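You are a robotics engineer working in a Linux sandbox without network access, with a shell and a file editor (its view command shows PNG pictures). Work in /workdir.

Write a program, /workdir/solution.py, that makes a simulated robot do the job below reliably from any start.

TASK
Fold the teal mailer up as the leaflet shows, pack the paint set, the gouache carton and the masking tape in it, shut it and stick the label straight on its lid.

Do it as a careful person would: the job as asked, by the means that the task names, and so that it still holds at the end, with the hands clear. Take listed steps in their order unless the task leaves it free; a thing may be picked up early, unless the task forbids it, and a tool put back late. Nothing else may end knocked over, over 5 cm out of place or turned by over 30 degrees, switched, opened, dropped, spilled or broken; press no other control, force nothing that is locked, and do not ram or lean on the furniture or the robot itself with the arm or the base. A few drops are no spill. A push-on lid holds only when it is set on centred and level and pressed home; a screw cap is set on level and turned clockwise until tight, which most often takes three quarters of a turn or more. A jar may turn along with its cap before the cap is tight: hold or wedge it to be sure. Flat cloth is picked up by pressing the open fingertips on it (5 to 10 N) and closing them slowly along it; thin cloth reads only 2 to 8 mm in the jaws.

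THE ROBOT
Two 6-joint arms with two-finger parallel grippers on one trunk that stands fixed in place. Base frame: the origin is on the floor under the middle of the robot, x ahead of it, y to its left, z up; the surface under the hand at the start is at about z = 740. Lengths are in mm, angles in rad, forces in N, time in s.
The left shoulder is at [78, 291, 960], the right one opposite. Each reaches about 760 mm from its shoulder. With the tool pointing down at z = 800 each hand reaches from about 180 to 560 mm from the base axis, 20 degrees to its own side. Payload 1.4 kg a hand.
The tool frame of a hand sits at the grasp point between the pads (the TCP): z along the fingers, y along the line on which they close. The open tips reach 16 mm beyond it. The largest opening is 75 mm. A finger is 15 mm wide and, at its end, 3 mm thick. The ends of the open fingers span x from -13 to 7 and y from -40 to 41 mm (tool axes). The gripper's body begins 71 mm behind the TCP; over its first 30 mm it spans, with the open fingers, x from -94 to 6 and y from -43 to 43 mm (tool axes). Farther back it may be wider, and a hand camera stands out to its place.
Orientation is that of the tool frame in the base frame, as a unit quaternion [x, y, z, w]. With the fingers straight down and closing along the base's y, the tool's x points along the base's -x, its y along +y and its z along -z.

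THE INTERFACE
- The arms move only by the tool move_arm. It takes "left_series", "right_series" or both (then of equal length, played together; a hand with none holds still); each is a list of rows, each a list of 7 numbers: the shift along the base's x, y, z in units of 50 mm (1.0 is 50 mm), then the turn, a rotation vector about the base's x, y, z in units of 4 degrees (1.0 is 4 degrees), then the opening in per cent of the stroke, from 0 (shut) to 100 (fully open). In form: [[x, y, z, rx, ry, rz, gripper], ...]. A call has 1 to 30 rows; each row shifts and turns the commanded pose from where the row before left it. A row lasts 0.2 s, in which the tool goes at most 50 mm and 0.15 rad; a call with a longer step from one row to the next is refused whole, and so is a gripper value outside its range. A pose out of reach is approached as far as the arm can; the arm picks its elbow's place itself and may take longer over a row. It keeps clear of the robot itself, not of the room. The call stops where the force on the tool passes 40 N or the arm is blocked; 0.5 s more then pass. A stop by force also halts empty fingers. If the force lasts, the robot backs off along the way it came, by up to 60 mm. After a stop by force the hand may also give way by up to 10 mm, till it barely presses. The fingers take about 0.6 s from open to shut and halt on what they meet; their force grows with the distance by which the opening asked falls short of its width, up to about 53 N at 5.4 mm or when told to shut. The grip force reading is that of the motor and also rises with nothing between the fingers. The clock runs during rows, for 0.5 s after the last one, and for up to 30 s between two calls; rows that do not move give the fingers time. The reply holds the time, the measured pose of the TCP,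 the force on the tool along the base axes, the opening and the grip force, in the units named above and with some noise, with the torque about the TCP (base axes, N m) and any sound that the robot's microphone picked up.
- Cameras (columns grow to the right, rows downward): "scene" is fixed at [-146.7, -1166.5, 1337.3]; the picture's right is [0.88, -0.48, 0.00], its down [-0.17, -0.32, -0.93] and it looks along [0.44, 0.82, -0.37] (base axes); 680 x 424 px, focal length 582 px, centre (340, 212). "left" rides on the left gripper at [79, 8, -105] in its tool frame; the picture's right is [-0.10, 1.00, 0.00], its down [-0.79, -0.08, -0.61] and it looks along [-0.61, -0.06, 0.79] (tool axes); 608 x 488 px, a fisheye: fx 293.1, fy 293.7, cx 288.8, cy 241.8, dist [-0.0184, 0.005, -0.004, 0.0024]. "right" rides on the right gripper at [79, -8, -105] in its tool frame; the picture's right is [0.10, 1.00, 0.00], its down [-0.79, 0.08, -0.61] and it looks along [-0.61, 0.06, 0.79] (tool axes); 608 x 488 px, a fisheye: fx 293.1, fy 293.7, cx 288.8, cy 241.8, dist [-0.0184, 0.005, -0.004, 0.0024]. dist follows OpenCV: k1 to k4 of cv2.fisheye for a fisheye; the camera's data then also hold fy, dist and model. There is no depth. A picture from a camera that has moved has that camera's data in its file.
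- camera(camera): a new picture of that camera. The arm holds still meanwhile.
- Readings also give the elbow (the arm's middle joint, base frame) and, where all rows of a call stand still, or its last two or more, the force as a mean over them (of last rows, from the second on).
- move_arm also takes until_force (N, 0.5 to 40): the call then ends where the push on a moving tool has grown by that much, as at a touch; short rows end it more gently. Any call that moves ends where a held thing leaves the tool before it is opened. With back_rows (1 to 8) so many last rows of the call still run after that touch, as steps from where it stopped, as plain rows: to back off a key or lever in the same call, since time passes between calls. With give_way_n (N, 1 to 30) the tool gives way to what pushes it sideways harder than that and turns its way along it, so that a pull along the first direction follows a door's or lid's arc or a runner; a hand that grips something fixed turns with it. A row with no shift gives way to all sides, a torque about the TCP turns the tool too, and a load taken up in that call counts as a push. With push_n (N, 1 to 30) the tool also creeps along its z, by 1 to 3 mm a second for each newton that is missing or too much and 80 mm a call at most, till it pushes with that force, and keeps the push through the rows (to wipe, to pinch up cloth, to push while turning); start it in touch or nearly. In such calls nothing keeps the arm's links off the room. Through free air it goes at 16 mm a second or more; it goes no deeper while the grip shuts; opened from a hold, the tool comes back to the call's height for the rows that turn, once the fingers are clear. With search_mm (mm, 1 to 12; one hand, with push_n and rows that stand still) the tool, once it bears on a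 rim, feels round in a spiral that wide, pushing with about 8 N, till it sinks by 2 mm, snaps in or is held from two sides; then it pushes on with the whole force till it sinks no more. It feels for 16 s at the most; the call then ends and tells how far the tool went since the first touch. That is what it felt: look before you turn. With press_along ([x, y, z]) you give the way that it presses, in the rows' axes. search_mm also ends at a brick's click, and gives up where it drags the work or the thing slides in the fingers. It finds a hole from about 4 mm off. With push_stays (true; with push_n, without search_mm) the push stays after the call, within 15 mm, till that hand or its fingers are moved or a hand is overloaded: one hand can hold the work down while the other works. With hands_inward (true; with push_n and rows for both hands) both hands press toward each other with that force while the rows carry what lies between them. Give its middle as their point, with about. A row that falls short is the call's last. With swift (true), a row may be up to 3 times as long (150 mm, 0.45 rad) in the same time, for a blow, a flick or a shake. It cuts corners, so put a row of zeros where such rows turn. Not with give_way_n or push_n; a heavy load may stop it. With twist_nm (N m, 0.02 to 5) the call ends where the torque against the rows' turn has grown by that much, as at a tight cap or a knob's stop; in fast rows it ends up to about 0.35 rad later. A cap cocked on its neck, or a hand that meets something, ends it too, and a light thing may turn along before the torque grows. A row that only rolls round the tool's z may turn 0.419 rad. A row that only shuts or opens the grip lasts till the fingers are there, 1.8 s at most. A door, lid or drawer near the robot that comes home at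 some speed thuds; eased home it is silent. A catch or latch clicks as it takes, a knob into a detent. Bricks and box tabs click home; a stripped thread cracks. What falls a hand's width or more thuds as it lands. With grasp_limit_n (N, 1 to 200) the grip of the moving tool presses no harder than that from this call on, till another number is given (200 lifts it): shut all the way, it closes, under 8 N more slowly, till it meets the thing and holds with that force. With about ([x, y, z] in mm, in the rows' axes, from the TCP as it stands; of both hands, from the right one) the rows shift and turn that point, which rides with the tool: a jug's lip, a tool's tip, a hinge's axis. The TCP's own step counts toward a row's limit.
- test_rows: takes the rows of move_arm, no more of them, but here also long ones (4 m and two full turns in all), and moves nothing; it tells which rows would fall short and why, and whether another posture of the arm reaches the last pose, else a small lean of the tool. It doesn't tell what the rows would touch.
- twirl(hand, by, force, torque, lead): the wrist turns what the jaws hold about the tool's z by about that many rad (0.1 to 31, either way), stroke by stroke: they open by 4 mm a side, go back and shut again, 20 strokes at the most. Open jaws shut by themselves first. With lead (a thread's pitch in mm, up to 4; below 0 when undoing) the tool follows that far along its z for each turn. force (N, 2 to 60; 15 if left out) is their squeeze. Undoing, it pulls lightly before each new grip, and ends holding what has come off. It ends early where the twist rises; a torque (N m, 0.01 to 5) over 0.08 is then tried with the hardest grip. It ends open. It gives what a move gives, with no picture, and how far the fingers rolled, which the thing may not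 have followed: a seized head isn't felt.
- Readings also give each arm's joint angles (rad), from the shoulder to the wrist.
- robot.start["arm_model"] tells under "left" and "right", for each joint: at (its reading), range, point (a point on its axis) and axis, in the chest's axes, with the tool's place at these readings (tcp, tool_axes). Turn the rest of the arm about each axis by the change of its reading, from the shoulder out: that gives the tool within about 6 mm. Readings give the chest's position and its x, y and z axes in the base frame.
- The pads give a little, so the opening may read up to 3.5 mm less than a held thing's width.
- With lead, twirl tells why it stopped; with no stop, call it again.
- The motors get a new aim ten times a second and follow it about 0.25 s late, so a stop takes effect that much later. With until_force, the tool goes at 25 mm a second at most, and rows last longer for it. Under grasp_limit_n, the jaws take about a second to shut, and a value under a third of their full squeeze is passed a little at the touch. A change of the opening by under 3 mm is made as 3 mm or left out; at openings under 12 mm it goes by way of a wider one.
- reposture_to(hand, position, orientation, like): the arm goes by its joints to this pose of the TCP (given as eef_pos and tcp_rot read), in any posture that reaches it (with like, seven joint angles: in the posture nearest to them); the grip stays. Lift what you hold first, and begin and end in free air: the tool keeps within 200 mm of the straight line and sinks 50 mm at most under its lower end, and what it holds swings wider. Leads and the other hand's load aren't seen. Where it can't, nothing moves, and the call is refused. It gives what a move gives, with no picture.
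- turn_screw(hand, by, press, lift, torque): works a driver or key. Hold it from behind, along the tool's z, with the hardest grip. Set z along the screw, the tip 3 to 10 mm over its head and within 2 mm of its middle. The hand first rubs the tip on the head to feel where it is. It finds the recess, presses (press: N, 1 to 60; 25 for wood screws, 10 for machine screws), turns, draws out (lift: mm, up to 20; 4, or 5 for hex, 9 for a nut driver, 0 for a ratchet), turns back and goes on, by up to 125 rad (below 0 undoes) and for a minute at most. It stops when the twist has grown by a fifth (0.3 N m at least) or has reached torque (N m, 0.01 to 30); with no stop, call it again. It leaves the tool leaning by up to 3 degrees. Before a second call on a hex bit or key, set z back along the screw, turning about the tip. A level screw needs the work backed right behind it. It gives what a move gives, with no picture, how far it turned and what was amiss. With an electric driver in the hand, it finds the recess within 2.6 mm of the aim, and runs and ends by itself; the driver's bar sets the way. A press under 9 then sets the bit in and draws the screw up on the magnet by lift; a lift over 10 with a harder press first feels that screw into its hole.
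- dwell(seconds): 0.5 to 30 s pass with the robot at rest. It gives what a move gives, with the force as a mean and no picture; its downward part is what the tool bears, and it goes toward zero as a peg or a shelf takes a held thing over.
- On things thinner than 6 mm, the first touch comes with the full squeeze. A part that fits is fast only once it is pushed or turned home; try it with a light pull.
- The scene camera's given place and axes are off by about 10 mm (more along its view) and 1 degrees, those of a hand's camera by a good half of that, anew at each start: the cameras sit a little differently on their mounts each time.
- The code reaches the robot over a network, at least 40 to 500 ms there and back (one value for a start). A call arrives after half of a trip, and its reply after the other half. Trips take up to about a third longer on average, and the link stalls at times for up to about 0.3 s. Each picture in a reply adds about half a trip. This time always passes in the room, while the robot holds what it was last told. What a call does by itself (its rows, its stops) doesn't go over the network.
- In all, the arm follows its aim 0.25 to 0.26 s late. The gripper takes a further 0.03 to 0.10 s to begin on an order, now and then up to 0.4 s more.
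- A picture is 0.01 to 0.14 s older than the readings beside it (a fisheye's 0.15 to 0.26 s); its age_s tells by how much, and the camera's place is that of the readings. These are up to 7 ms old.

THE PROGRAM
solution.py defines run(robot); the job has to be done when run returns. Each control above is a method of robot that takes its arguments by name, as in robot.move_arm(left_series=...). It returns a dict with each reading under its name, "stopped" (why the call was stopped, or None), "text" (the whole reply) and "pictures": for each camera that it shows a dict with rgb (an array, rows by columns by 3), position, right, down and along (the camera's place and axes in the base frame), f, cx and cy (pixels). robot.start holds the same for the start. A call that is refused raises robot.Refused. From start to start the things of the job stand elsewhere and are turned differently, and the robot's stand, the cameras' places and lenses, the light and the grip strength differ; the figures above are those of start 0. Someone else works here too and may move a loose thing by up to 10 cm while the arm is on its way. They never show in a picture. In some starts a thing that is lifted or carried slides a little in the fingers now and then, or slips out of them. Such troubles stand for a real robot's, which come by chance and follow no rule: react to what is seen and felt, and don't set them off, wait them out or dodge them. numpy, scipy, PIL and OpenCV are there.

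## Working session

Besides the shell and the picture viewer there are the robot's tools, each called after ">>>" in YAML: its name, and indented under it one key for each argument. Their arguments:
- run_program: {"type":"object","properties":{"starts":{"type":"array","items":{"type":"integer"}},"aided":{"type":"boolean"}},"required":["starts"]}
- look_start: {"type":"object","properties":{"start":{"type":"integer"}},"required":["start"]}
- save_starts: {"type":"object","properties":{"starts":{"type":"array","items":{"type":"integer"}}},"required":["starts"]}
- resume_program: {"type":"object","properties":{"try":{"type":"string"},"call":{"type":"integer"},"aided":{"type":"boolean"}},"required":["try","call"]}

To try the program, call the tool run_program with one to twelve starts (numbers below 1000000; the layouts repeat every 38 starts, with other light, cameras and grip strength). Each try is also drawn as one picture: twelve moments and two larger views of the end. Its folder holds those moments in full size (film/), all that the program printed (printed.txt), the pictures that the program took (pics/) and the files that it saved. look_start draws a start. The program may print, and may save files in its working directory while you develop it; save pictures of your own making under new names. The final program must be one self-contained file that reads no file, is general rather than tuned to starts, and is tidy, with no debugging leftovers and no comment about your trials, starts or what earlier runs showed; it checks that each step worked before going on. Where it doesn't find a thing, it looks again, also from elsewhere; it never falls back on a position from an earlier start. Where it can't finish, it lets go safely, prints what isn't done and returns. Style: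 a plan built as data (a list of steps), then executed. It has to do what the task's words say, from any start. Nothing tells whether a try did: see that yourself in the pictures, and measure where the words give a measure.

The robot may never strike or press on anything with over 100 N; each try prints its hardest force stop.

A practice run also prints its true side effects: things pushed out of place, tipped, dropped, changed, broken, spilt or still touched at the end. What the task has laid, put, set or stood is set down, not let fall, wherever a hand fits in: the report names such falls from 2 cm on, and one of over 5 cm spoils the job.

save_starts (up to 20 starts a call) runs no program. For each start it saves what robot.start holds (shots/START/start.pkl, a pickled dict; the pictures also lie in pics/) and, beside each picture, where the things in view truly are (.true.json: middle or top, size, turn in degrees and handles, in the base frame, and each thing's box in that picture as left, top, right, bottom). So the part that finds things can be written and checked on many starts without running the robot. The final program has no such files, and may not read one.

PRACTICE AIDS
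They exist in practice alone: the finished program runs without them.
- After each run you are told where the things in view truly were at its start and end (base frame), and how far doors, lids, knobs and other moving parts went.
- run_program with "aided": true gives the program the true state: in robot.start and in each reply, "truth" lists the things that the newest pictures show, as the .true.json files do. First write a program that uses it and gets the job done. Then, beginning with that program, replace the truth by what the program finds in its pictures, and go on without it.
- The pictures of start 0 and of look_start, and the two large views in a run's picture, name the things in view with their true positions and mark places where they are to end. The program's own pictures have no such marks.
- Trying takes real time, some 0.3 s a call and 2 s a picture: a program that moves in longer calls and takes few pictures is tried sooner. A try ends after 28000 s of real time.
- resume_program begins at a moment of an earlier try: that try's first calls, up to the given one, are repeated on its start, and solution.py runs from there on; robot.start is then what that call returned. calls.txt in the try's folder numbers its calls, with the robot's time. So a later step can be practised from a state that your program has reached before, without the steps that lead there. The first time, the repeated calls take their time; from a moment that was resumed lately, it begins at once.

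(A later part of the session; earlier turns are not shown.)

```bash
cd /workdir/v2; cat c1.py c2.py
```

```text
"""Folds a roll-end mailer, packs it, shuts it and labels it.

Lengths are in mm, forces in N, joint angles in rad and all other angles in degrees.
The mailer's frame has its origin under the middle of the base, x to the right and y to the back wall.
"""
import math

import cv2
import numpy as np
from numpy.linalg import inv, norm
from scipy.optimize import least_squares
from scipy.spatial.transform import Rotation

TABLE = 740.0
X, Y, Z = np.eye(3)
ZERO = np.zeros(3)


class Trouble(Exception):
    """Something did not go as it should."""


# ---------------------------------------------------------------- geometry

def unit(v):
    return np.asarray(v, float) / norm(v)


def sin(degrees):
    return math.sin(math.radians(degrees))


def cos(degrees):
    return math.cos(math.radians(degrees))


def bearing(degrees):
    return np.array([cos(degrees), sin(degrees), 0.0])


def wrap(degrees):
    return (degrees + 180) % 360 - 180


def from_rotvec(v):
    return cv2.Rodrigues(np.array(v, float))[0]


def to_rotvec(R):
    return cv2.Rodrigues(np.ascontiguousarray(R))[0].ravel()


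def turn(axis, degrees):
    return from_rotvec(unit(axis) * math.radians(degrees))


def pose(p, R=np.eye(3)):
    T = np.eye(4)
    T[:3, :3], T[:3, 3] = R, p
    return T


def about(p, R):
    """The turn R about the point p."""
    return pose(p - R @ p, R)


def on_table(x, y, yaw):
    return pose([x, y, TABLE], turn(Z, yaw))


def yaw_of(T):
    return math.degrees(math.atan2(T[1, 0], T[0, 0]))


def apply(T, points):
    return np.asarray(points, float) @ T[:3, :3].T + T[:3, 3]


def shifted(T, d):
    return pose(T[:3, 3] + d, T[:3, :3])


def nudged(T, x):
    """T moved along its own axes by x[:3] and turned about them by x[3:6] degrees."""
    return T @ pose(x[:3], from_rotvec(np.radians(x[3:6])))


def difference(A, B):
    """The shift and the rotation vector that take B to A."""
    return A[:3, 3] - B[:3, 3], to_rotvec(A[:3, :3] @ B[:3, :3].T)


def blend(A, B, t):
    d, w = difference(B, A)
    return pose(A[:3, 3] + d * t, from_rotvec(w * t) @ A[:3, :3])


def aim(toward, tilt, camera):
    """Tool axes: fingers down with the hand camera on one bearing, then tilted to point toward another."""
    x = bearing(camera)
    return turn(np.cross(bearing(toward), Z), tilt) @ np.c_[x, np.cross(-Z, x), -Z]


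class Picture:
    """A picture with the lens and the pose of the camera that took it."""

    def __init__(self, data):
        self.rgb = data['rgb']
        self.focal = np.array([data['f'], data.get('fy', data['f'])])
        self.centre = np.array([data['cx'], data['cy']])
        self.fisheye = np.array(data['dist']) if data.get('model') == 'fisheye' else None
        axes = np.c_[data['right'], data['down'], data['along']]
        self.pose = pose(data['position'], Rotation.from_matrix(axes).as_matrix())

    def stretch(self, angle):
        return np.polyval(np.r_[self.fisheye[::-1], 1], np.minimum(angle ** 2, 2.5))

    def project(self, points, T=None):
        T = self.pose if T is None else T
        p = (np.asarray(points, float) - T[:3, 3]) @ T[:3, :3]
        if self.fisheye is None:
            return p[..., :2] / np.maximum(p[..., 2:], 1.0) * self.focal + self.centre
        r = norm(p[..., :2], axis=-1, keepdims=True) + 1e-9
        angle = np.arctan2(r, p[..., 2:])
        return p[..., :2] / r * angle * self.stretch(angle) * self.focal + self.centre

    def on_level(self, pixels, z):
        """Where the rays through these pixels meet the height z."""
        x = (np.asarray(pixels, float) - self.centre) / self.focal
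        angle = r = norm(x, axis=-1, keepdims=True) + 1e-9
        for _ in range(5):
            angle = np.arctan(r) if self.fisheye is None else r / self.stretch(angle)
        rays = np.concatenate([x / r * np.sin(angle), np.cos(angle)], -1) @ self.pose[:3, :3].T
        return self.pose[:3, 3] + rays * (z - self.pose[2, 3]) / rays[..., 2:]

    def sample(self, pixels):
        """Colours at a two-dimensional array of pixels; black outside the picture."""
        uv = np.asarray(pixels, np.float32)
        return cv2.remap(self.rgb.astype(np.float32), uv[..., 0], uv[..., 1], cv2.INTER_LINEAR)


# ---------------------------------------------------------------- the arms

JOINTS = [0, 1, 3, 4, 5, 6]                                     # the readings that belong to real joints
STIFFNESS = np.array([80, 80, 80, 10, 10, 10]) * 1000.0         # of the motors, N mm a radian
FLEX = np.array([0.14, 0.14, 0.14, 0.07, 0.07, 0.02])           # unread give, as a share of the motors' give
STICTION = np.radians([0.14, 0.33, 0.27, 0.25, 0.24, 0.16])     # how far a moving joint trails its command
TIP = np.array([-2.0, 0.0, 15.0])                               # the middle of the shut fingertips, tool axes
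OPEN_TIPS = np.array([[5.5, -39.0, 15.0], [5.5, 39.6, 15.0]])   # their corners as the hand camera sees them open
OPEN = 75.0


class Arm:
    """One arm: its fitted kinematics, its latest readings and what it was last told."""

    def __init__(self, start, name):
        self.name, self.side = name, 1 if name == 'left' else -1
        model = start['arm_model'][name]
        chest = pose(start['chest position'], np.array(start['chest axes']).T)
        self.rest = np.array(model['at'])[JOINTS]
        self.limits = np.array(model['range'])[JOINTS].T
        self.points = apply(chest, model['point'])[JOINTS]
        self.axes = np.array([unit(chest[:3, :3] @ model['axis'][j]) for j in JOINTS])
        self.tool = chest @ pose(model['tcp'], Rotation.from_matrix(np.array(model['tool_axes']).T).as_matrix())
        self.read(start)
        self.given_mount = inv(self.reading) @ Picture(start['pictures'][name]).pose
        self.trim, self.lead = np.zeros(6), np.zeros(6)
        self.point, self.grip = TIP, min(self.width, OPEN)
        self.forget_commands()
        self.adopt(np.zeros(18))

    def read(self, reply):
        axes = Rotation.from_quat(reply[self.name + '_tcp_rot']).as_matrix()
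        self.reading = pose(reply[self.name + '_eef_pos'], axes)
        self.q = np.array(reply[self.name + '_joint angles'])[JOINTS]
        self.width = reply[self.name + '_grip_width']

    def forget_commands(self):
        self.sent, self.target = self.reading, self.q
        self.push, self.bend = ZERO, np.zeros(6)

    def adopt(self, fit):
        """Takes on joint offsets (6), a shift and a turn of the whole arm (6) and of its camera (6)."""
        self.fit, self.offsets = fit, np.radians(fit[:6])
        self.stand = shifted(about(self.points[0], from_rotvec(np.radians(fit[9:12]))), fit[6:9])
        self.mount = nudged(self.given_mount, fit[12:])

    def nominal(self, q):
        """The tool pose, joint points and joint axes that the controller reckons with."""
        T, points, axes = np.eye(4), [], []
        for point, axis, angle in zip(self.points, self.axes, q - self.rest):
            points.append(apply(T, point))
            axes.append(T[:3, :3] @ axis)
            T = T @ about(point, from_rotvec(axis * angle))
        return T @ self.tool, np.array(points), np.array(axes)

    def actual(self, q):
        """The real tool pose at these readings, with the offsets and the sag, and its Jacobian."""
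        T, points, axes = self.nominal(q)
        places = np.array([points[1:3].mean(0), points[2:4].mean(0), points[4], apply(T, [-35, 0, -110])])
        weights = np.array([12, 12, 4.4, 11]) * (np.array([1, 2, 3, 5]) >= np.arange(6)[:, None])
        moments = np.cross(weights @ places - weights.sum(1)[:, None] * points, -Z)
        T, points, axes = self.nominal(q + self.offsets + (moments * axes).sum(1) * FLEX / STIFFNESS)
        return self.stand @ T, np.r_[np.cross(axes, T[:3, 3] - points).T, axes.T]

    def solve(self, T, q, lever=200.0, margin=0.0):
        """Joint angles near q that bring the real tool to T, and the distance left."""
        low, high = self.limits[0] + margin, self.limits[1] - margin
        scale = np.repeat([1, lever], 3)
        for _ in range(50):
            now, J = self.actual(q)
            error, J = np.concatenate(difference(T, now)) * scale, J * scale[:, None]
            if norm(error) < 0.05:
                break
            for _ in range(2):
                step = np.linalg.solve(J.T @ J + 25 * np.eye(6), J.T @ error)
                J = J * ~((q <= low) & (step < 0) | (q >= high) & (step > 0))
            if np.abs(step).max() < 1e-4:
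                break
            q = np.clip(q + step * min(1, 0.4 / np.abs(step).max()), low, high)
        return q, norm(error)

    def reaches(self, T, margin=0.15):
        q, left = self.solve(T, self.rest, margin=margin)
        return left < 1 and q[2] > 0.55

    def loaded(self):
        """The joint readings with the give that the present load adds to them unread."""
        return self.q + FLEX * (self.q - self.target - self.bend)

    def now(self):
        return self.actual(self.loaded())[0]

    def goal(self):
        return self.actual(self.target)[0]

    def point_jacobian(self, q):
        T, J = self.actual(q)
        return J[:3] + np.cross(J[3:].T, T[:3, :3] @ self.point).T

    def give(self):
        """The compliance at the working point, mm a newton, in base axes."""
        J = self.point_jacobian(self.target)
        return J * (1 + FLEX) / STIFFNESS @ J.T

    def command(self, q, push):
        """The pose to ask for so that the joints end at q while the working point pushes with this force."""
        bend = self.point_jacobian(q).T @ push * (1 + FLEX) / STIFFNESS
        self.lead = np.clip(self.lead + (q + bend - self.target - self.bend) / 0.002, -1, 1)
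        self.target, self.bend, self.push = q, bend, push
        return self.nominal(q + bend + self.trim + STICTION * self.lead)[0]

    def row(self, T, push):
        """One row of move_arm toward the real pose T."""
        q, left = self.solve(T, self.target)
        if left > 5:
            raise Trouble(f'the {self.name} hand cannot reach {T[:3, 3].round()}')
        d, w = difference(self.command(q, push), self.sent)
        if norm(d) < 0.1 and norm(w) < 1e-3:
            d = w = ZERO
        d, w = d * 49.5 / max(norm(d), 49.5), w * 0.148 / max(norm(w), 0.148)
        self.sent = pose(self.sent[:3, 3] + d, from_rotvec(w) @ self.sent[:3, :3])
        return [float(v) for v in (*d / 50, *np.degrees(w) / 4, 100 * self.grip / OPEN)]


def rows_needed(A, f, B, g, step):
    """How many rows take a tool from pose A and push f to B and g; it slows down where it comes into touch."""
    d, w = difference(B, A)
    most = (min(step, 3.5), 0.13, 1) if g.any() and not f.any() else (step, min(0.13, step / 120), 3)
    return max(1, math.ceil(max(norm(v) / m for v, m in zip((d, w, g - f), most)) - 0.01))


class Rig:
    """Both arms and the cameras."""

    def __init__(self, robot):
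        self.robot = robot
        self.left, self.right = self.arms = [Arm(robot.start, name) for name in ('left', 'right')]

    def move(self, ways, step=30, rest=0, **options):
        """Plays ways {arm: [(pose, push), ...]} together, step mm a row, then stands for some rows."""
        stops = {arm: [(arm.goal(), arm.push)] + way for arm, way in ways.items()}
        dense = {arm: [] for arm in ways}
        for k in range(1, max(map(len, stops.values()))):
            legs = {arm: (way[min(k, len(way)) - 1], way[min(k, len(way) - 1)]) for arm, way in stops.items()}
            n = max(rows_needed(*first, *last, step) for first, last in legs.values())
            for arm, ((A, f), (B, g)) in legs.items():
                dense[arm] += [(blend(A, B, t), f + (g - f) * t) for t in np.arange(1, n + 1) / n]
        dense = {arm: way + way[-1:] * rest for arm, way in dense.items()}
        for first in range(0, max(map(len, dense.values())), 30):
            rows = {arm.name + '_series': [arm.row(*stop) for stop in way[first:first + 30]]
                    for arm, way in dense.items()}
            self.send(rows, options)

    def send(self, rows, options):
        reply = self.robot.move_arm(**rows, **options)
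        for arm in self.arms:
            arm.read(reply)
        if reply['stopped'] or 'out of reach' in reply['text']:
            for arm in self.arms:
                if reply['stopped'] or arm.name + ' hand out of reach' in reply['text']:
                    arm.forget_commands()
            raise Trouble(f"a move was cut short: {reply['stopped'] or 'out of reach'}")

    def travel(self, arm, poses):
        """Takes a free hand through these poses by its joints, as near to each as it gets."""
        way, q = [], arm.target
        for T in poses:
            goal = arm.solve(T, arm.rest, lever=40, margin=0.03)[0]
            d, w = difference(arm.actual(goal)[0], arm.actual(q)[0])
            n = math.ceil(max(norm(d) / 36, norm(w) / 0.11, np.abs(goal - q).max() / 0.15, 0.1))
            way += [(arm.actual(q + (goal - q) * t)[0], ZERO) for t in np.arange(1, n + 1) / n]
            q = goal
        self.move({arm: way}, step=42, rest=1)

    def look(self, arm):
        picture = Picture(self.robot.camera(camera=arm.name)['pictures'][arm.name])
        picture.pose = arm.now() @ arm.mount
        return picture


class Hand:
    """An arm that works in the frame of a thing; with mirror -1 that frame's x is read the other way round."""

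    def __init__(self, rig, arm, thing, mirror=1):
        self.rig, self.arm, self.thing = rig, arm, thing
        self.flip, self.flip_tool = np.diag([mirror, 1.0, 1.0]), np.diag([1.0, mirror, 1.0])
        self.work_with(TIP)

    def work_with(self, point):
        """Makes this point of the tool the one that places and pushes refer to."""
        self.point, self.arm.point = np.array(point, float), self.flip_tool @ point

    def axes(self):
        return self.thing.frame[:3, :3] @ self.flip

    def pose(self, p, R):
        return pose(self.thing.frame[:3, 3] + self.axes() @ (p - R @ self.point), self.axes() @ R @ self.flip_tool)

    def local(self, T):
        """The working point and the tool axes of a tool pose."""
        R = self.axes().T @ T[:3, :3] @ self.flip_tool
        return self.axes().T @ (T[:3, 3] - self.thing.frame[:3, 3]) + R @ self.point, R

    def tip(self):
        return self.local(self.arm.now())[0]

    def goal(self):
        return self.local(self.arm.goal())

    def way(self, *stops):
        """Stops are (place, tool axes) or (place, tool axes, push)."""
        return {self.arm: [(self.pose(np.array(p, float), R), self.axes() @ (push[0] if push else ZERO))
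                           for p, R, *push in stops]}

    def move(self, *stops, step=20, rest=0, grip=None, **options):
        if grip is not None:
            self.arm.grip = grip
        self.rig.move(self.way(*stops), step, rest, **options)

    def push(self, force, **options):
        self.move((*self.goal(), np.array(force, float)), **{'rest': 1, **options})

    def go(self, p, R, over=0, back=30, grip=None):
        """Rises to a height, crosses over, and comes in along the fingers."""
        if grip is not None:
            self.arm.grip = grip
        start, near = self.arm.goal(), self.pose(p - R[:, 2] * back, R)
        z = max(start[2, 3], near[2, 3], TABLE + over)
        self.rig.travel(self.arm, [shifted(T, Z * (z - T[2, 3])) for T in (start, near)] + [near])
        if back:
            self.move((p, R), step=12, rest=1)

    def withdraw(self, distance):
        """Eases off and backs out along the fingers."""
        p, R = self.goal()
        self.move((p, R), (p - R[:, 2] * distance, R), step=15)

    def sweep(self, stops, force, most, step=20):
        """Follows stops (place, tool axes, direction), pushing that way as hard as it takes; gives force and lag."""
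        give = self.axes().T @ self.arm.give() @ self.axes()
        for k, (p, R, d) in enumerate(stops + stops[-1:] * 3):
            self.move((p, R, force * d), step=step)
            lag = (p - self.tip()) @ d
            if k >= len(stops) - 1 and (lag < 2 or force == most):
                break
            force = min(most, max(0, force + np.clip(lag / (d @ give @ d), -2, 3)))
        return force, lag
```

```bash
cd /workdir/v2; cat c3.py c4.py c5.py c6.py
```

```text
# ---------------------------------------------------------------- the mailer

BOARD = 3.0
SIDES = (1, -1)


def die_cut():
    """name: (parent, a point of the crease, the way from the crease to the free edge, outline), lying flat."""
    def whole(half):
        return half + [(-x, y) for x, y in half[::-1]]

    notch = [(5.5, -101.6), (9.5, -105.5), (10.9, -111)]
    panels = {
        'base': (None, None, None, whole([(93.2, -56.5), (93.2, 56.5)])),
        'front': ('base', (0, -56.5), (0, -1), whole(notch + [(89.9, -111), (89.9, -56.5)])),
        'back': ('base', (0, 56.5), (0, 1), whole([(89.9, 56.5), (89.9, 111.7)])),
        'lid': ('back', (0, 111.7), (0, 1), whole([(82, 111.7), (82, 221)])),
        'flap': ('lid', (0, 221), (0, 1), whole([(77, 221), (77, 248), (74.5, 258), (68.5, 264), (60, 267.5)])),
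    }
    ear = [(89.9, 59), (137.7, 59), (141.9, 63.5), (141.9, 93.3), (117.5, 107.3), (89.9, 109.4)]
    wing = [(82, 113), (89.9, 115.5), (103, 123), (112, 133.5), (127.5, 159.5), (127.5, 198), (82, 213.5)]
    for s in SIDES:
        for name, parent, outline in (
                ('front ear', 'front', [(x, -y) for x, y in ear]), ('back ear', 'back', ear), ('wing', 'lid', wing),
                ('outer', 'base', [(93.2, -57), (148.3, -57), (148.3, 57), (93.2, 57)]),
                ('top', ('outer', s), [(148.3, -53.8), (155.1, -53.8), (155.1, 53.8), (148.3, 53.8)]),
                ('inner', ('top', s), [(155.1, -53.8), (208, -50.4), (208, 50.4), (155.1, 53.8)])):
            panels[name, s] = (parent, (s * outline[0][0], 0), (s, 0), [(s * x, y) for x, y in outline])
    return panels


PANELS = die_cut()


def panel_pose(name, angles):
    """Carries points of the flat blank to where they lie with the creases at these angles."""
    parent, point, out, _ = PANELS[name]
    if parent is None:
        return np.eye(4)
    crease = about(np.r_[point, BOARD / 2], turn((out[1], -out[0], 0), angles.get(name, 0)))
    return panel_pose(parent, angles) @ crease


def rim(outline, step=6.0):
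    """Points round an outline, and for each the way on and whether it lies well inside a straight edge."""
    points, ways, plain = [], [], []
    for a, b in zip(np.array(outline, float), np.roll(outline, -1, 0)):
        n = math.ceil(norm(b - a) / step)
        points += [np.r_[a + (b - a) * k / n, 0] for k in range(n)]
        ways += [np.r_[unit(b - a), 0]] * n
        plain += [False] + [True] * (n - 1)
    return np.array(points), np.array(ways), np.array(plain)


RIMS = {name: rim(panel[3]) for name, panel in PANELS.items()}


def colours(rgb):
    """Which of these colours are the mailer's teal, and which the table's wood."""
    r, g, b = np.moveaxis(np.asarray(rgb, np.float32), -1, 0)
    teal = ((g - r) / (g + r + 20) > 0.14) & (g > 0.72 * b)
    return teal, ((r - b) / (r + b + 20) > 0.06) & (r > 70)


def cover(picture, T, angles, zoom=1):
    """The part of a picture that the mailer covers, seen from the pose T in its frame."""
    mask = np.zeros(np.array(picture.rgb.shape[:2]) * zoom, np.uint8)
    for name, (points, _, _) in RIMS.items():
        P = panel_pose(name, angles)
        for z in np.linspace(0, BOARD, 1 + 2 * zoom):
            uv = (picture.project(apply(P, points + Z * z), T) + 0.5) * zoom - 0.5
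            cv2.fillPoly(mask, [np.clip(uv * 16, -1e6, 1e6).round().astype(np.int32)], 1, shift=4)
    return mask


def silhouette(picture, T, angles):
    """Points of the panels that bound the mailer in a picture: {name: points}, their pixels and normals."""
    mask = cover(picture, T, angles, 2)

    def covered(uv):
        u, v = np.clip((uv * 2 + 0.5).round().astype(int), 0, np.array(mask.shape[::-1]) - 1).T
        return mask[v, u] > 0

    found, pixels, normals = {}, [], []
    for name, (points, ways, plain) in RIMS.items():
        P, points, ways = panel_pose(name, angles), points[plain], ways[plain]
        low, high = (picture.project(apply(P, points + Z * z), T) for z in (0, BOARD))
        along = picture.project(apply(P, points + ways), T) - low
        normal = along[:, ::-1] * [1, -1] / (norm(along, axis=1, keepdims=True) + 1e-9)
        points, low, high, normal = np.r_[points, points], np.r_[low, low], np.r_[high, high], np.r_[normal, -normal]
        upper = ((high - low) * normal).sum(1, keepdims=True) > 0
        uv = np.where(upper, high, low)
        keep = covered(uv - 2.5 * normal) & ~covered(uv + 1.2 * normal) & ~covered(uv + 5 * normal)
        found[name] = (points + upper * Z * BOARD)[keep]
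        pixels.append(uv[keep])
        normals.append(normal[keep])
    return found, np.concatenate(pixels), np.concatenate(normals)


def find_edges(picture, pixels, normals, reach):
    """How far along each normal teal gives way to the table, and whether it does."""
    t = np.arange(-reach - 4, reach + 4.01, 0.5)
    rgb = picture.sample(pixels[:, None] + t[:, None] * normals[:, None])
    (teal, wood), red = colours(rgb), rgb[..., 0]
    k, rows = np.arange(8, len(t) - 8), np.arange(len(pixels))
    rise = red[:, k + 1] + red[:, k + 2] - red[:, k - 1] - red[:, k - 2]
    rise *= (teal[:, k - 8] | teal[:, k - 5]) & wood[:, k + 6] & (red[:, k + 6] > 1.4 * red[:, k - 6])
    rise *= 1 - 0.3 * np.abs(t[k]) / reach
    best = rise.argmax(1) + 8
    near = red[rows[:, None], best[:, None] + np.arange(-6, 7)]
    low, high = near[:, :5].min(1, keepdims=True), near[:, -2:].mean(1, keepdims=True)
    share = np.clip((near - low) / np.maximum(high - low, 1), 0, 1)
    return t[best] + 0.5 * (6.5 - share.sum(1)), rise.max(1) > 15


def fit_silhouette(pictures, frame, angles, free=(), slack=(1.0, 0.2), reaches=(24, 14, 8, 4, 2)):
    """Fits the mailer's frame and the free creases to pictures whose cameras may be off by slack (mm, degrees).

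    Gives the frame, the angles, the cameras' poses in that frame and the number of edge points that agree.
    """
    spread = np.r_[30, 30, 8, [25] * len(free), np.tile(np.repeat(slack, 3), len(pictures))]
    x, errors = np.zeros(len(spread)), np.zeros(0)

    def state(x):
        F = nudged(frame, [x[0], x[1], 0, 0, 0, x[2]])
        bent = {**angles, **{name: angles.get(name, 0) + d for name, d in zip(free, x[3:])}}
        return F, bent, [inv(F) @ nudged(p.pose, d) for p, d in zip(pictures, x[3 + len(free):].reshape(-1, 6))]

    for reach in reaches:
        _, bent, cameras = state(x)
        matches = []
        for picture, T in zip(pictures, cameras):
            points, pixels, normals = silhouette(picture, T, bent)
            offsets, good = find_edges(picture, pixels, normals, reach) if len(pixels) else (pixels[:, 0], [])
            matches.append((points, pixels + normals * offsets[:, None], normals, good))

        def misfit(x):
            _, bent, cameras = state(x)
            poses, out = {name: panel_pose(name, bent) for name in PANELS}, []
            for picture, T, (points, pixels, normals, good) in zip(pictures, cameras, matches):
                places = np.concatenate([apply(poses[name], p) for name, p in points.items()])
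                out.append(((picture.project(places, T) - pixels) * normals).sum(1)[good])
            return np.concatenate(out)

        errors = misfit(x)
        if len(errors) < 12:
            break
        J = np.array([(misfit(x + 0.05 * e) - errors) / 0.05 for e in np.eye(len(x))]).T
        for _ in range(6):
            scale = max(0.5, 1.5 * np.median(np.abs(errors)))
            W = J.T / (1 + (errors / (2 * scale)) ** 2) / 4
            step = -np.linalg.solve(W @ J + np.diag(spread ** -2.0), W @ errors + x / spread ** 2)
            x, errors = x + step, errors + J @ step
    return (*state(x), int((np.abs(errors) < 1).sum()))


def find_blank(picture):
    """The flat blank's frame as one picture suggests it, by matching its shape to a view from above."""
    cell = 6.0
    xs, ys = np.arange(-100, 950, cell), np.arange(-650, 650, cell)
    grid = np.stack([*np.meshgrid(xs, ys), np.full((len(ys), len(xs)), TABLE)], -1)
    teal, wood = colours(picture.sample(picture.project(grid)))
    votes, best = np.float32(teal) - np.float32(wood), (0, None)
    for yaw in range(0, 360, 4):
        shape = np.zeros((101, 101), np.float32)
        for points, _, _ in RIMS.values():
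            cv2.fillPoly(shape, [((points @ turn(Z, yaw).T)[:, :2] / cell + 50).round().astype(np.int32)], 1)
        shape = 2 * shape - cv2.dilate(shape, np.ones((13, 13)))
        _, score, _, (i, j) = cv2.minMaxLoc(cv2.filter2D(votes, -1, shape, borderType=cv2.BORDER_CONSTANT))
        best = max(best, (score, on_table(xs[i], ys[j], yaw)), key=lambda b: b[0])
    return best[1]


def best_angle(picture, frame, angles, name, choices):
    """The angle of one crease at which the mailer covers the most teal and the least table in a picture."""
    teal, wood = colours(picture.rgb)
    votes, T = np.int8(teal) - np.int8(wood), inv(frame) @ picture.pose
    return max(choices, key=lambda angle: votes[cover(picture, T, {**angles, name: angle}) > 0].sum())


# ---------------------------------------------------------------- calibration

FIT_SPREAD = np.array([1.5, 2, 2, 4, 3, 3, 30, 30, 30, 0.5, 1, 0.5, 4, 4, 4, 1.5, 1.5, 1.5])

# Views of the blank: the hand's aim, then its place outward, inward and up from the blank's middle.
SURVEY_VIEWS = [
    ((0, 0, 180), (-70, 0, 170)), ((0, 0, 180), (-120, -30, 120)), ((40, 35, 220), (0, 0, 110)),
    ((70, 40, 150), (-20, 20, 110)), ((0, 15, 110), (-20, 30, 110)), ((-70, 35, 200), (-30, 0, 110)),
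    ((0, 20, 260), (-20, -30, 110)), ((50, 45, 290), (-10, 0, 110)), ((0, 30, 180), (30, 0, 100)),
]


class Survey:
    """Fits the kinematics of both arms to views of the blank, which may have been moved between them."""

    def __init__(self, rig):
        self.arms, self.views, self.frames = rig.arms, [], []
        self.first = [(arm.q, arm.reading[:3, 3]) for arm in self.arms]

    def add(self, arm, camera, frame, moved):
        """Takes in a view; camera is its pose in the blank's frame. Gives the blank's frame."""
        if moved or not self.frames:
            self.frames.append(frame)
        self.views.append((arm, arm.loaded(), camera, len(self.frames) - 1, arm.target + arm.trim - arm.q))
        x = np.concatenate([arm.fit for arm in self.arms] + [np.zeros(3 * len(self.frames))])
        self.frames = self.adopt(least_squares(self.misfit, x, loss='soft_l1', f_scale=2, max_nfev=12).x)
        return self.frames[-1]

    def adopt(self, x):
        for arm, fit in zip(self.arms, x[:36].reshape(2, 18)):
            arm.adopt(fit)
        return [nudged(F, [a, b, 0, 0, 0, c]) for F, (a, b, c) in zip(self.frames, x[36:].reshape(-1, 3))]

    def misfit(self, x):
        frames, out = self.adopt(x), [x[:36] / np.tile(FIT_SPREAD, 2), x[36:] / 100]
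        for arm, q, camera, k, _ in self.views:
            d, w = difference(arm.actual(q)[0], frames[k] @ camera @ inv(arm.mount))
            out += [d / 0.8, w * 330]
        out += [(arm.actual(q)[0][:3, 3] - p) / 10 for arm, (q, p) in zip(self.arms, self.first)]
        return np.concatenate(out)

    def trim(self, arm):
        """Makes up for the steady part of the joints' lag behind their commands."""
        views = [view for view in self.views if view[0] is arm][1:]
        jacobians = [arm.actual(view[1])[1] * np.repeat([1, 100], 3)[:, None] for view in views]
        normal = sum(J.T @ J for J in jacobians) + 100 ** 2 * np.eye(6)
        arm.trim = np.linalg.solve(normal, sum(J.T @ J @ view[4] for J, view in zip(jacobians, views)))


def shoulder(arm):
    """The foot of the axis that the arm swings about."""
    return np.r_[arm.points[0, :2], TABLE]


def heading(d):
    return math.degrees(math.atan2(d[1], d[0]))


def parking(arm):
    return pose([270, arm.side * 330, TABLE + 220], aim(0, 0, 180))


# ---------------------------------------------------------------- the job

class Mailer:
    """Where the mailer is taken to lie, and how far each of its creases is taken to be bent."""

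    def __init__(self):
        self.frame, self.angles = None, {}


class Job:
    def __init__(self, robot):
        self.rig, self.mailer = Rig(robot), Mailer()
        self.survey = Survey(self.rig)

    def hands(self, side):
        """The hand on this side of the mailer and the other one, in a frame that has that side at +x."""
        near, far = self.rig.arms[::-side]
        return Hand(self.rig, near, self.mailer, side), Hand(self.rig, far, self.mailer, side)

    def park(self, arm):
        start, end = arm.goal(), parking(arm)
        self.rig.travel(arm, [shifted(start, Z * max(0, TABLE + 150 - start[2, 3])), end])

    def view_blank(self, arm, picture):
        """Adds one picture of the flat blank to the survey."""
        known = sum(view[0] is arm for view in self.survey.views) >= 3
        frame, _, (camera,), count = fit_silhouette([picture], find_blank(picture), {}, (), (15, 3), (30, 20, 12, 6, 3, 2))
        if count >= 70:
            before = self.mailer.frame
            moved = before is None or norm(apply(frame, CORNERS) - apply(before, CORNERS), axis=1).max() > (15 if known else 70)
            self.mailer.frame = self.survey.add(arm, camera, frame, moved)

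    def calibrate(self):
        rig = self.rig
        for arm in rig.arms:
            self.view_blank(arm, rig.look(arm))
        if self.mailer.frame is None:
            raise Trouble('the blank is not to be seen')
        for arm, other in (rig.arms, rig.arms[::-1]):
            self.park(other)
            for (toward, tilt, camera), (out, inward, up) in SURVEY_VIEWS:
                middle = apply(self.mailer.frame, [0, 40, 0])
                middle[:2] = np.clip(middle[:2], [340, -130], [440, 130])
                way = heading(middle - shoulder(arm))
                T = pose(middle + bearing(way) * out + bearing(way - 90 * arm.side) * inward + Z * up,
                         aim(way - arm.side * toward, tilt, way - arm.side * camera))
                for _ in range(10):
                    if not arm.reaches(T):
                        T = shifted(T, -15 * bearing(way))
                rig.travel(arm, [T])
                self.view_blank(arm, rig.look(arm))
            self.survey.trim(arm)


CORNERS = np.array([[-208, 0, 0], [208, 0, 0], [0, 267, 0]])
NOOKS = {'notch': ((0, -107, 0), (0, -1, 0))}
for s in SIDES:
    NOOKS['front', s] = ((s * 146, -59, 0), (s * 0.8, -0.6, 0))
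    NOOKS['back', s] = ((s * 146, 59, 0), (s * 0.8, 0.6, 0))
    NOOKS['flap', s] = ((s * 84, 221, 0), (s * 0.8, 0.6, 0))
PAIRS = [pair[::k] for s in SIDES for k in SIDES
         for pair in ((('front', s), ('back', -s)), (('flap', s), ('front', -s)), (('flap', s), 'notch'))]


def standing(arm, p):
    """The tool pose with the shut fingertips standing at p, leaning only as far as the reach demands."""
    d = (p - shoulder(arm))[:2]
    tilt = np.clip((norm(d) - 400) / 4.5, 0, 42)
    R = aim(heading(d), tilt, heading(-d) - 30 * arm.side)
    return pose(p + Z * 7 * sin(tilt) - R @ TIP, R)


def pair_score(pair,frames):
    P=np.array([apply(F,[NOOKS[k][0] for k in pair]) for F in frames]); r=np.hypot(P[...,0]-60,P[...,1]-[300,-300])
    return min((P[:,0,1]-P[:,1,1]).min(),230)-3*(np.maximum(r-520,0)+np.maximum(230-r,0)+np.maximum(285-P[...,0],0)).max(0).sum()


def carry(self, end, pair=None, squeeze=3.5, down=2):
    """Slides the blank to a new place between two fingertips that stand in opposite nooks of its outline."""
    rig, start = self.rig, self.mailer.frame
    frames = [blend(start, end, t) for t in np.linspace(0, 1, 6)]
    pair = pair or max(PAIRS, key=lambda p: pair_score(p, frames))
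    seats, outs = (np.array([NOOKS[k][i] for k in pair], float) for i in (0, 1))
    inward = np.outer(SIDES, unit(seats[1] - seats[0]))

    def ways(*stops):
        return {arm: [(standing(arm, apply(F, seat + out * off + Z * z)), F[:3, :3] @ d * force - Z * down * (z == 0))
                      for F, off, z, force in stops] for arm, seat, out, d in zip(rig.arms, seats, outs, inward)}

    for arm, ((T, _),) in ways((start, 16, 40, 0)).items():
        arm.point, arm.grip = TIP, 0
        rig.travel(arm, [shifted(P, Z * max(0, TABLE + 110 - P[2, 3])) for P in (arm.goal(), T)] + [T])
    rig.move(ways((start, 16, 10, 0), (start, 16, 0, 0)), step=10, rest=1)
    rig.move(ways((start, 0, 0, squeeze)), step=6, rest=1)
    rig.move(ways(*[(F, 0, 0, squeeze) for F in frames[1:]]), step=15, rest=1)
    aimed = end
    for _ in range(3):
        tips, wanted = np.array([apply(arm.now(), TIP) for arm in rig.arms]), apply(end, seats)
        spin = turn(Z, wrap(heading(wanted[1] - wanted[0]) - heading(tips[1] - tips[0])))
        error = shifted(about(tips.mean(0), spin), (wanted - tips).mean(0) * [1, 1, 0])
        if norm(apply(error, tips) - tips, axis=1).max() < 4:
            break
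        aimed = error @ aimed
        rig.move(ways((aimed, 0, 0, squeeze)), step=10, rest=1)
    rig.move(ways((end, 0, 0, 0), (end, 16, 2, 0), (end, 16, 50, 0)), step=15)
    self.mailer.frame = end
Job.carry = carry


def sight(self, arm, free=(), choices=None):
    picture, mailer = self.rig.look(arm), self.mailer
    angles = dict(mailer.angles)
    if choices is not None:
        angles[free[0]] = best_angle(picture, mailer.frame, angles, free[0], choices)
    frame, angles, _, count = fit_silhouette([picture], mailer.frame, angles, free)
    say('sight', count, frame[:2, 3], round(yaw_of(frame), 1), {short(k): round(angles[k]) for k in free}, '|', SPY.state(True))
    if count >= 30:
        mailer.frame, mailer.angles = frame, angles
Job.sight = sight


def hold(self, hand, p, R, force, over=100, grip=0):
    hand.work_with(TIP)
    hand.go(np.r_[p, 14], R, over, grip=grip)
    hand.move((np.r_[p, BOARD], R, -Z), (np.r_[p, BOARD], R, np.array(force, float)), step=10, rest=1)
Job.hold = hold


def prise(self, hand, edge, out, hinge, camera, push, top, lift=2.0, opening=70, tilt=5, along=0):
    """Presses a pad against a cut edge and takes it up by friction about a crease."""
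    edge, hinge, n = np.r_[edge, 0], np.r_[hinge, 0], bearing(out)
    axis = np.cross(n, Z)
    R = turn(-axis, tilt) @ aim(camera + 180, along, camera)
    hand.work_with([5 if along > 0 else -2, np.sign(R[:, 1] @ n) * opening / 2, 15])
    hand.go(edge + n * 10 + Z * 10, R, 60, grip=opening)
    hand.move((edge + n * 9, R, -3 * Z), (edge, R, -3 * n - 3 * Z), (edge, R, -5 * n - 3 * Z), step=4, rest=1)
    hand.push(-push * n - 3 * Z)
    start = edge + n * ((hand.tip() - edge) @ n) + Z * hand.tip()[2]
    stops = [(apply(about(hinge, turn(axis, a)), start), R,
              -n * np.interp(a, [12, 45], [push, 3.5]) + Z * np.interp(a, [1, 6, 30], [0, lift, 0]))
             for a in [1, 6, 12, *np.linspace(20, top, 5)]]
    hand.move(*stops, step=5, rest=1)
    return hand.tip()
Job.prise = prise
```

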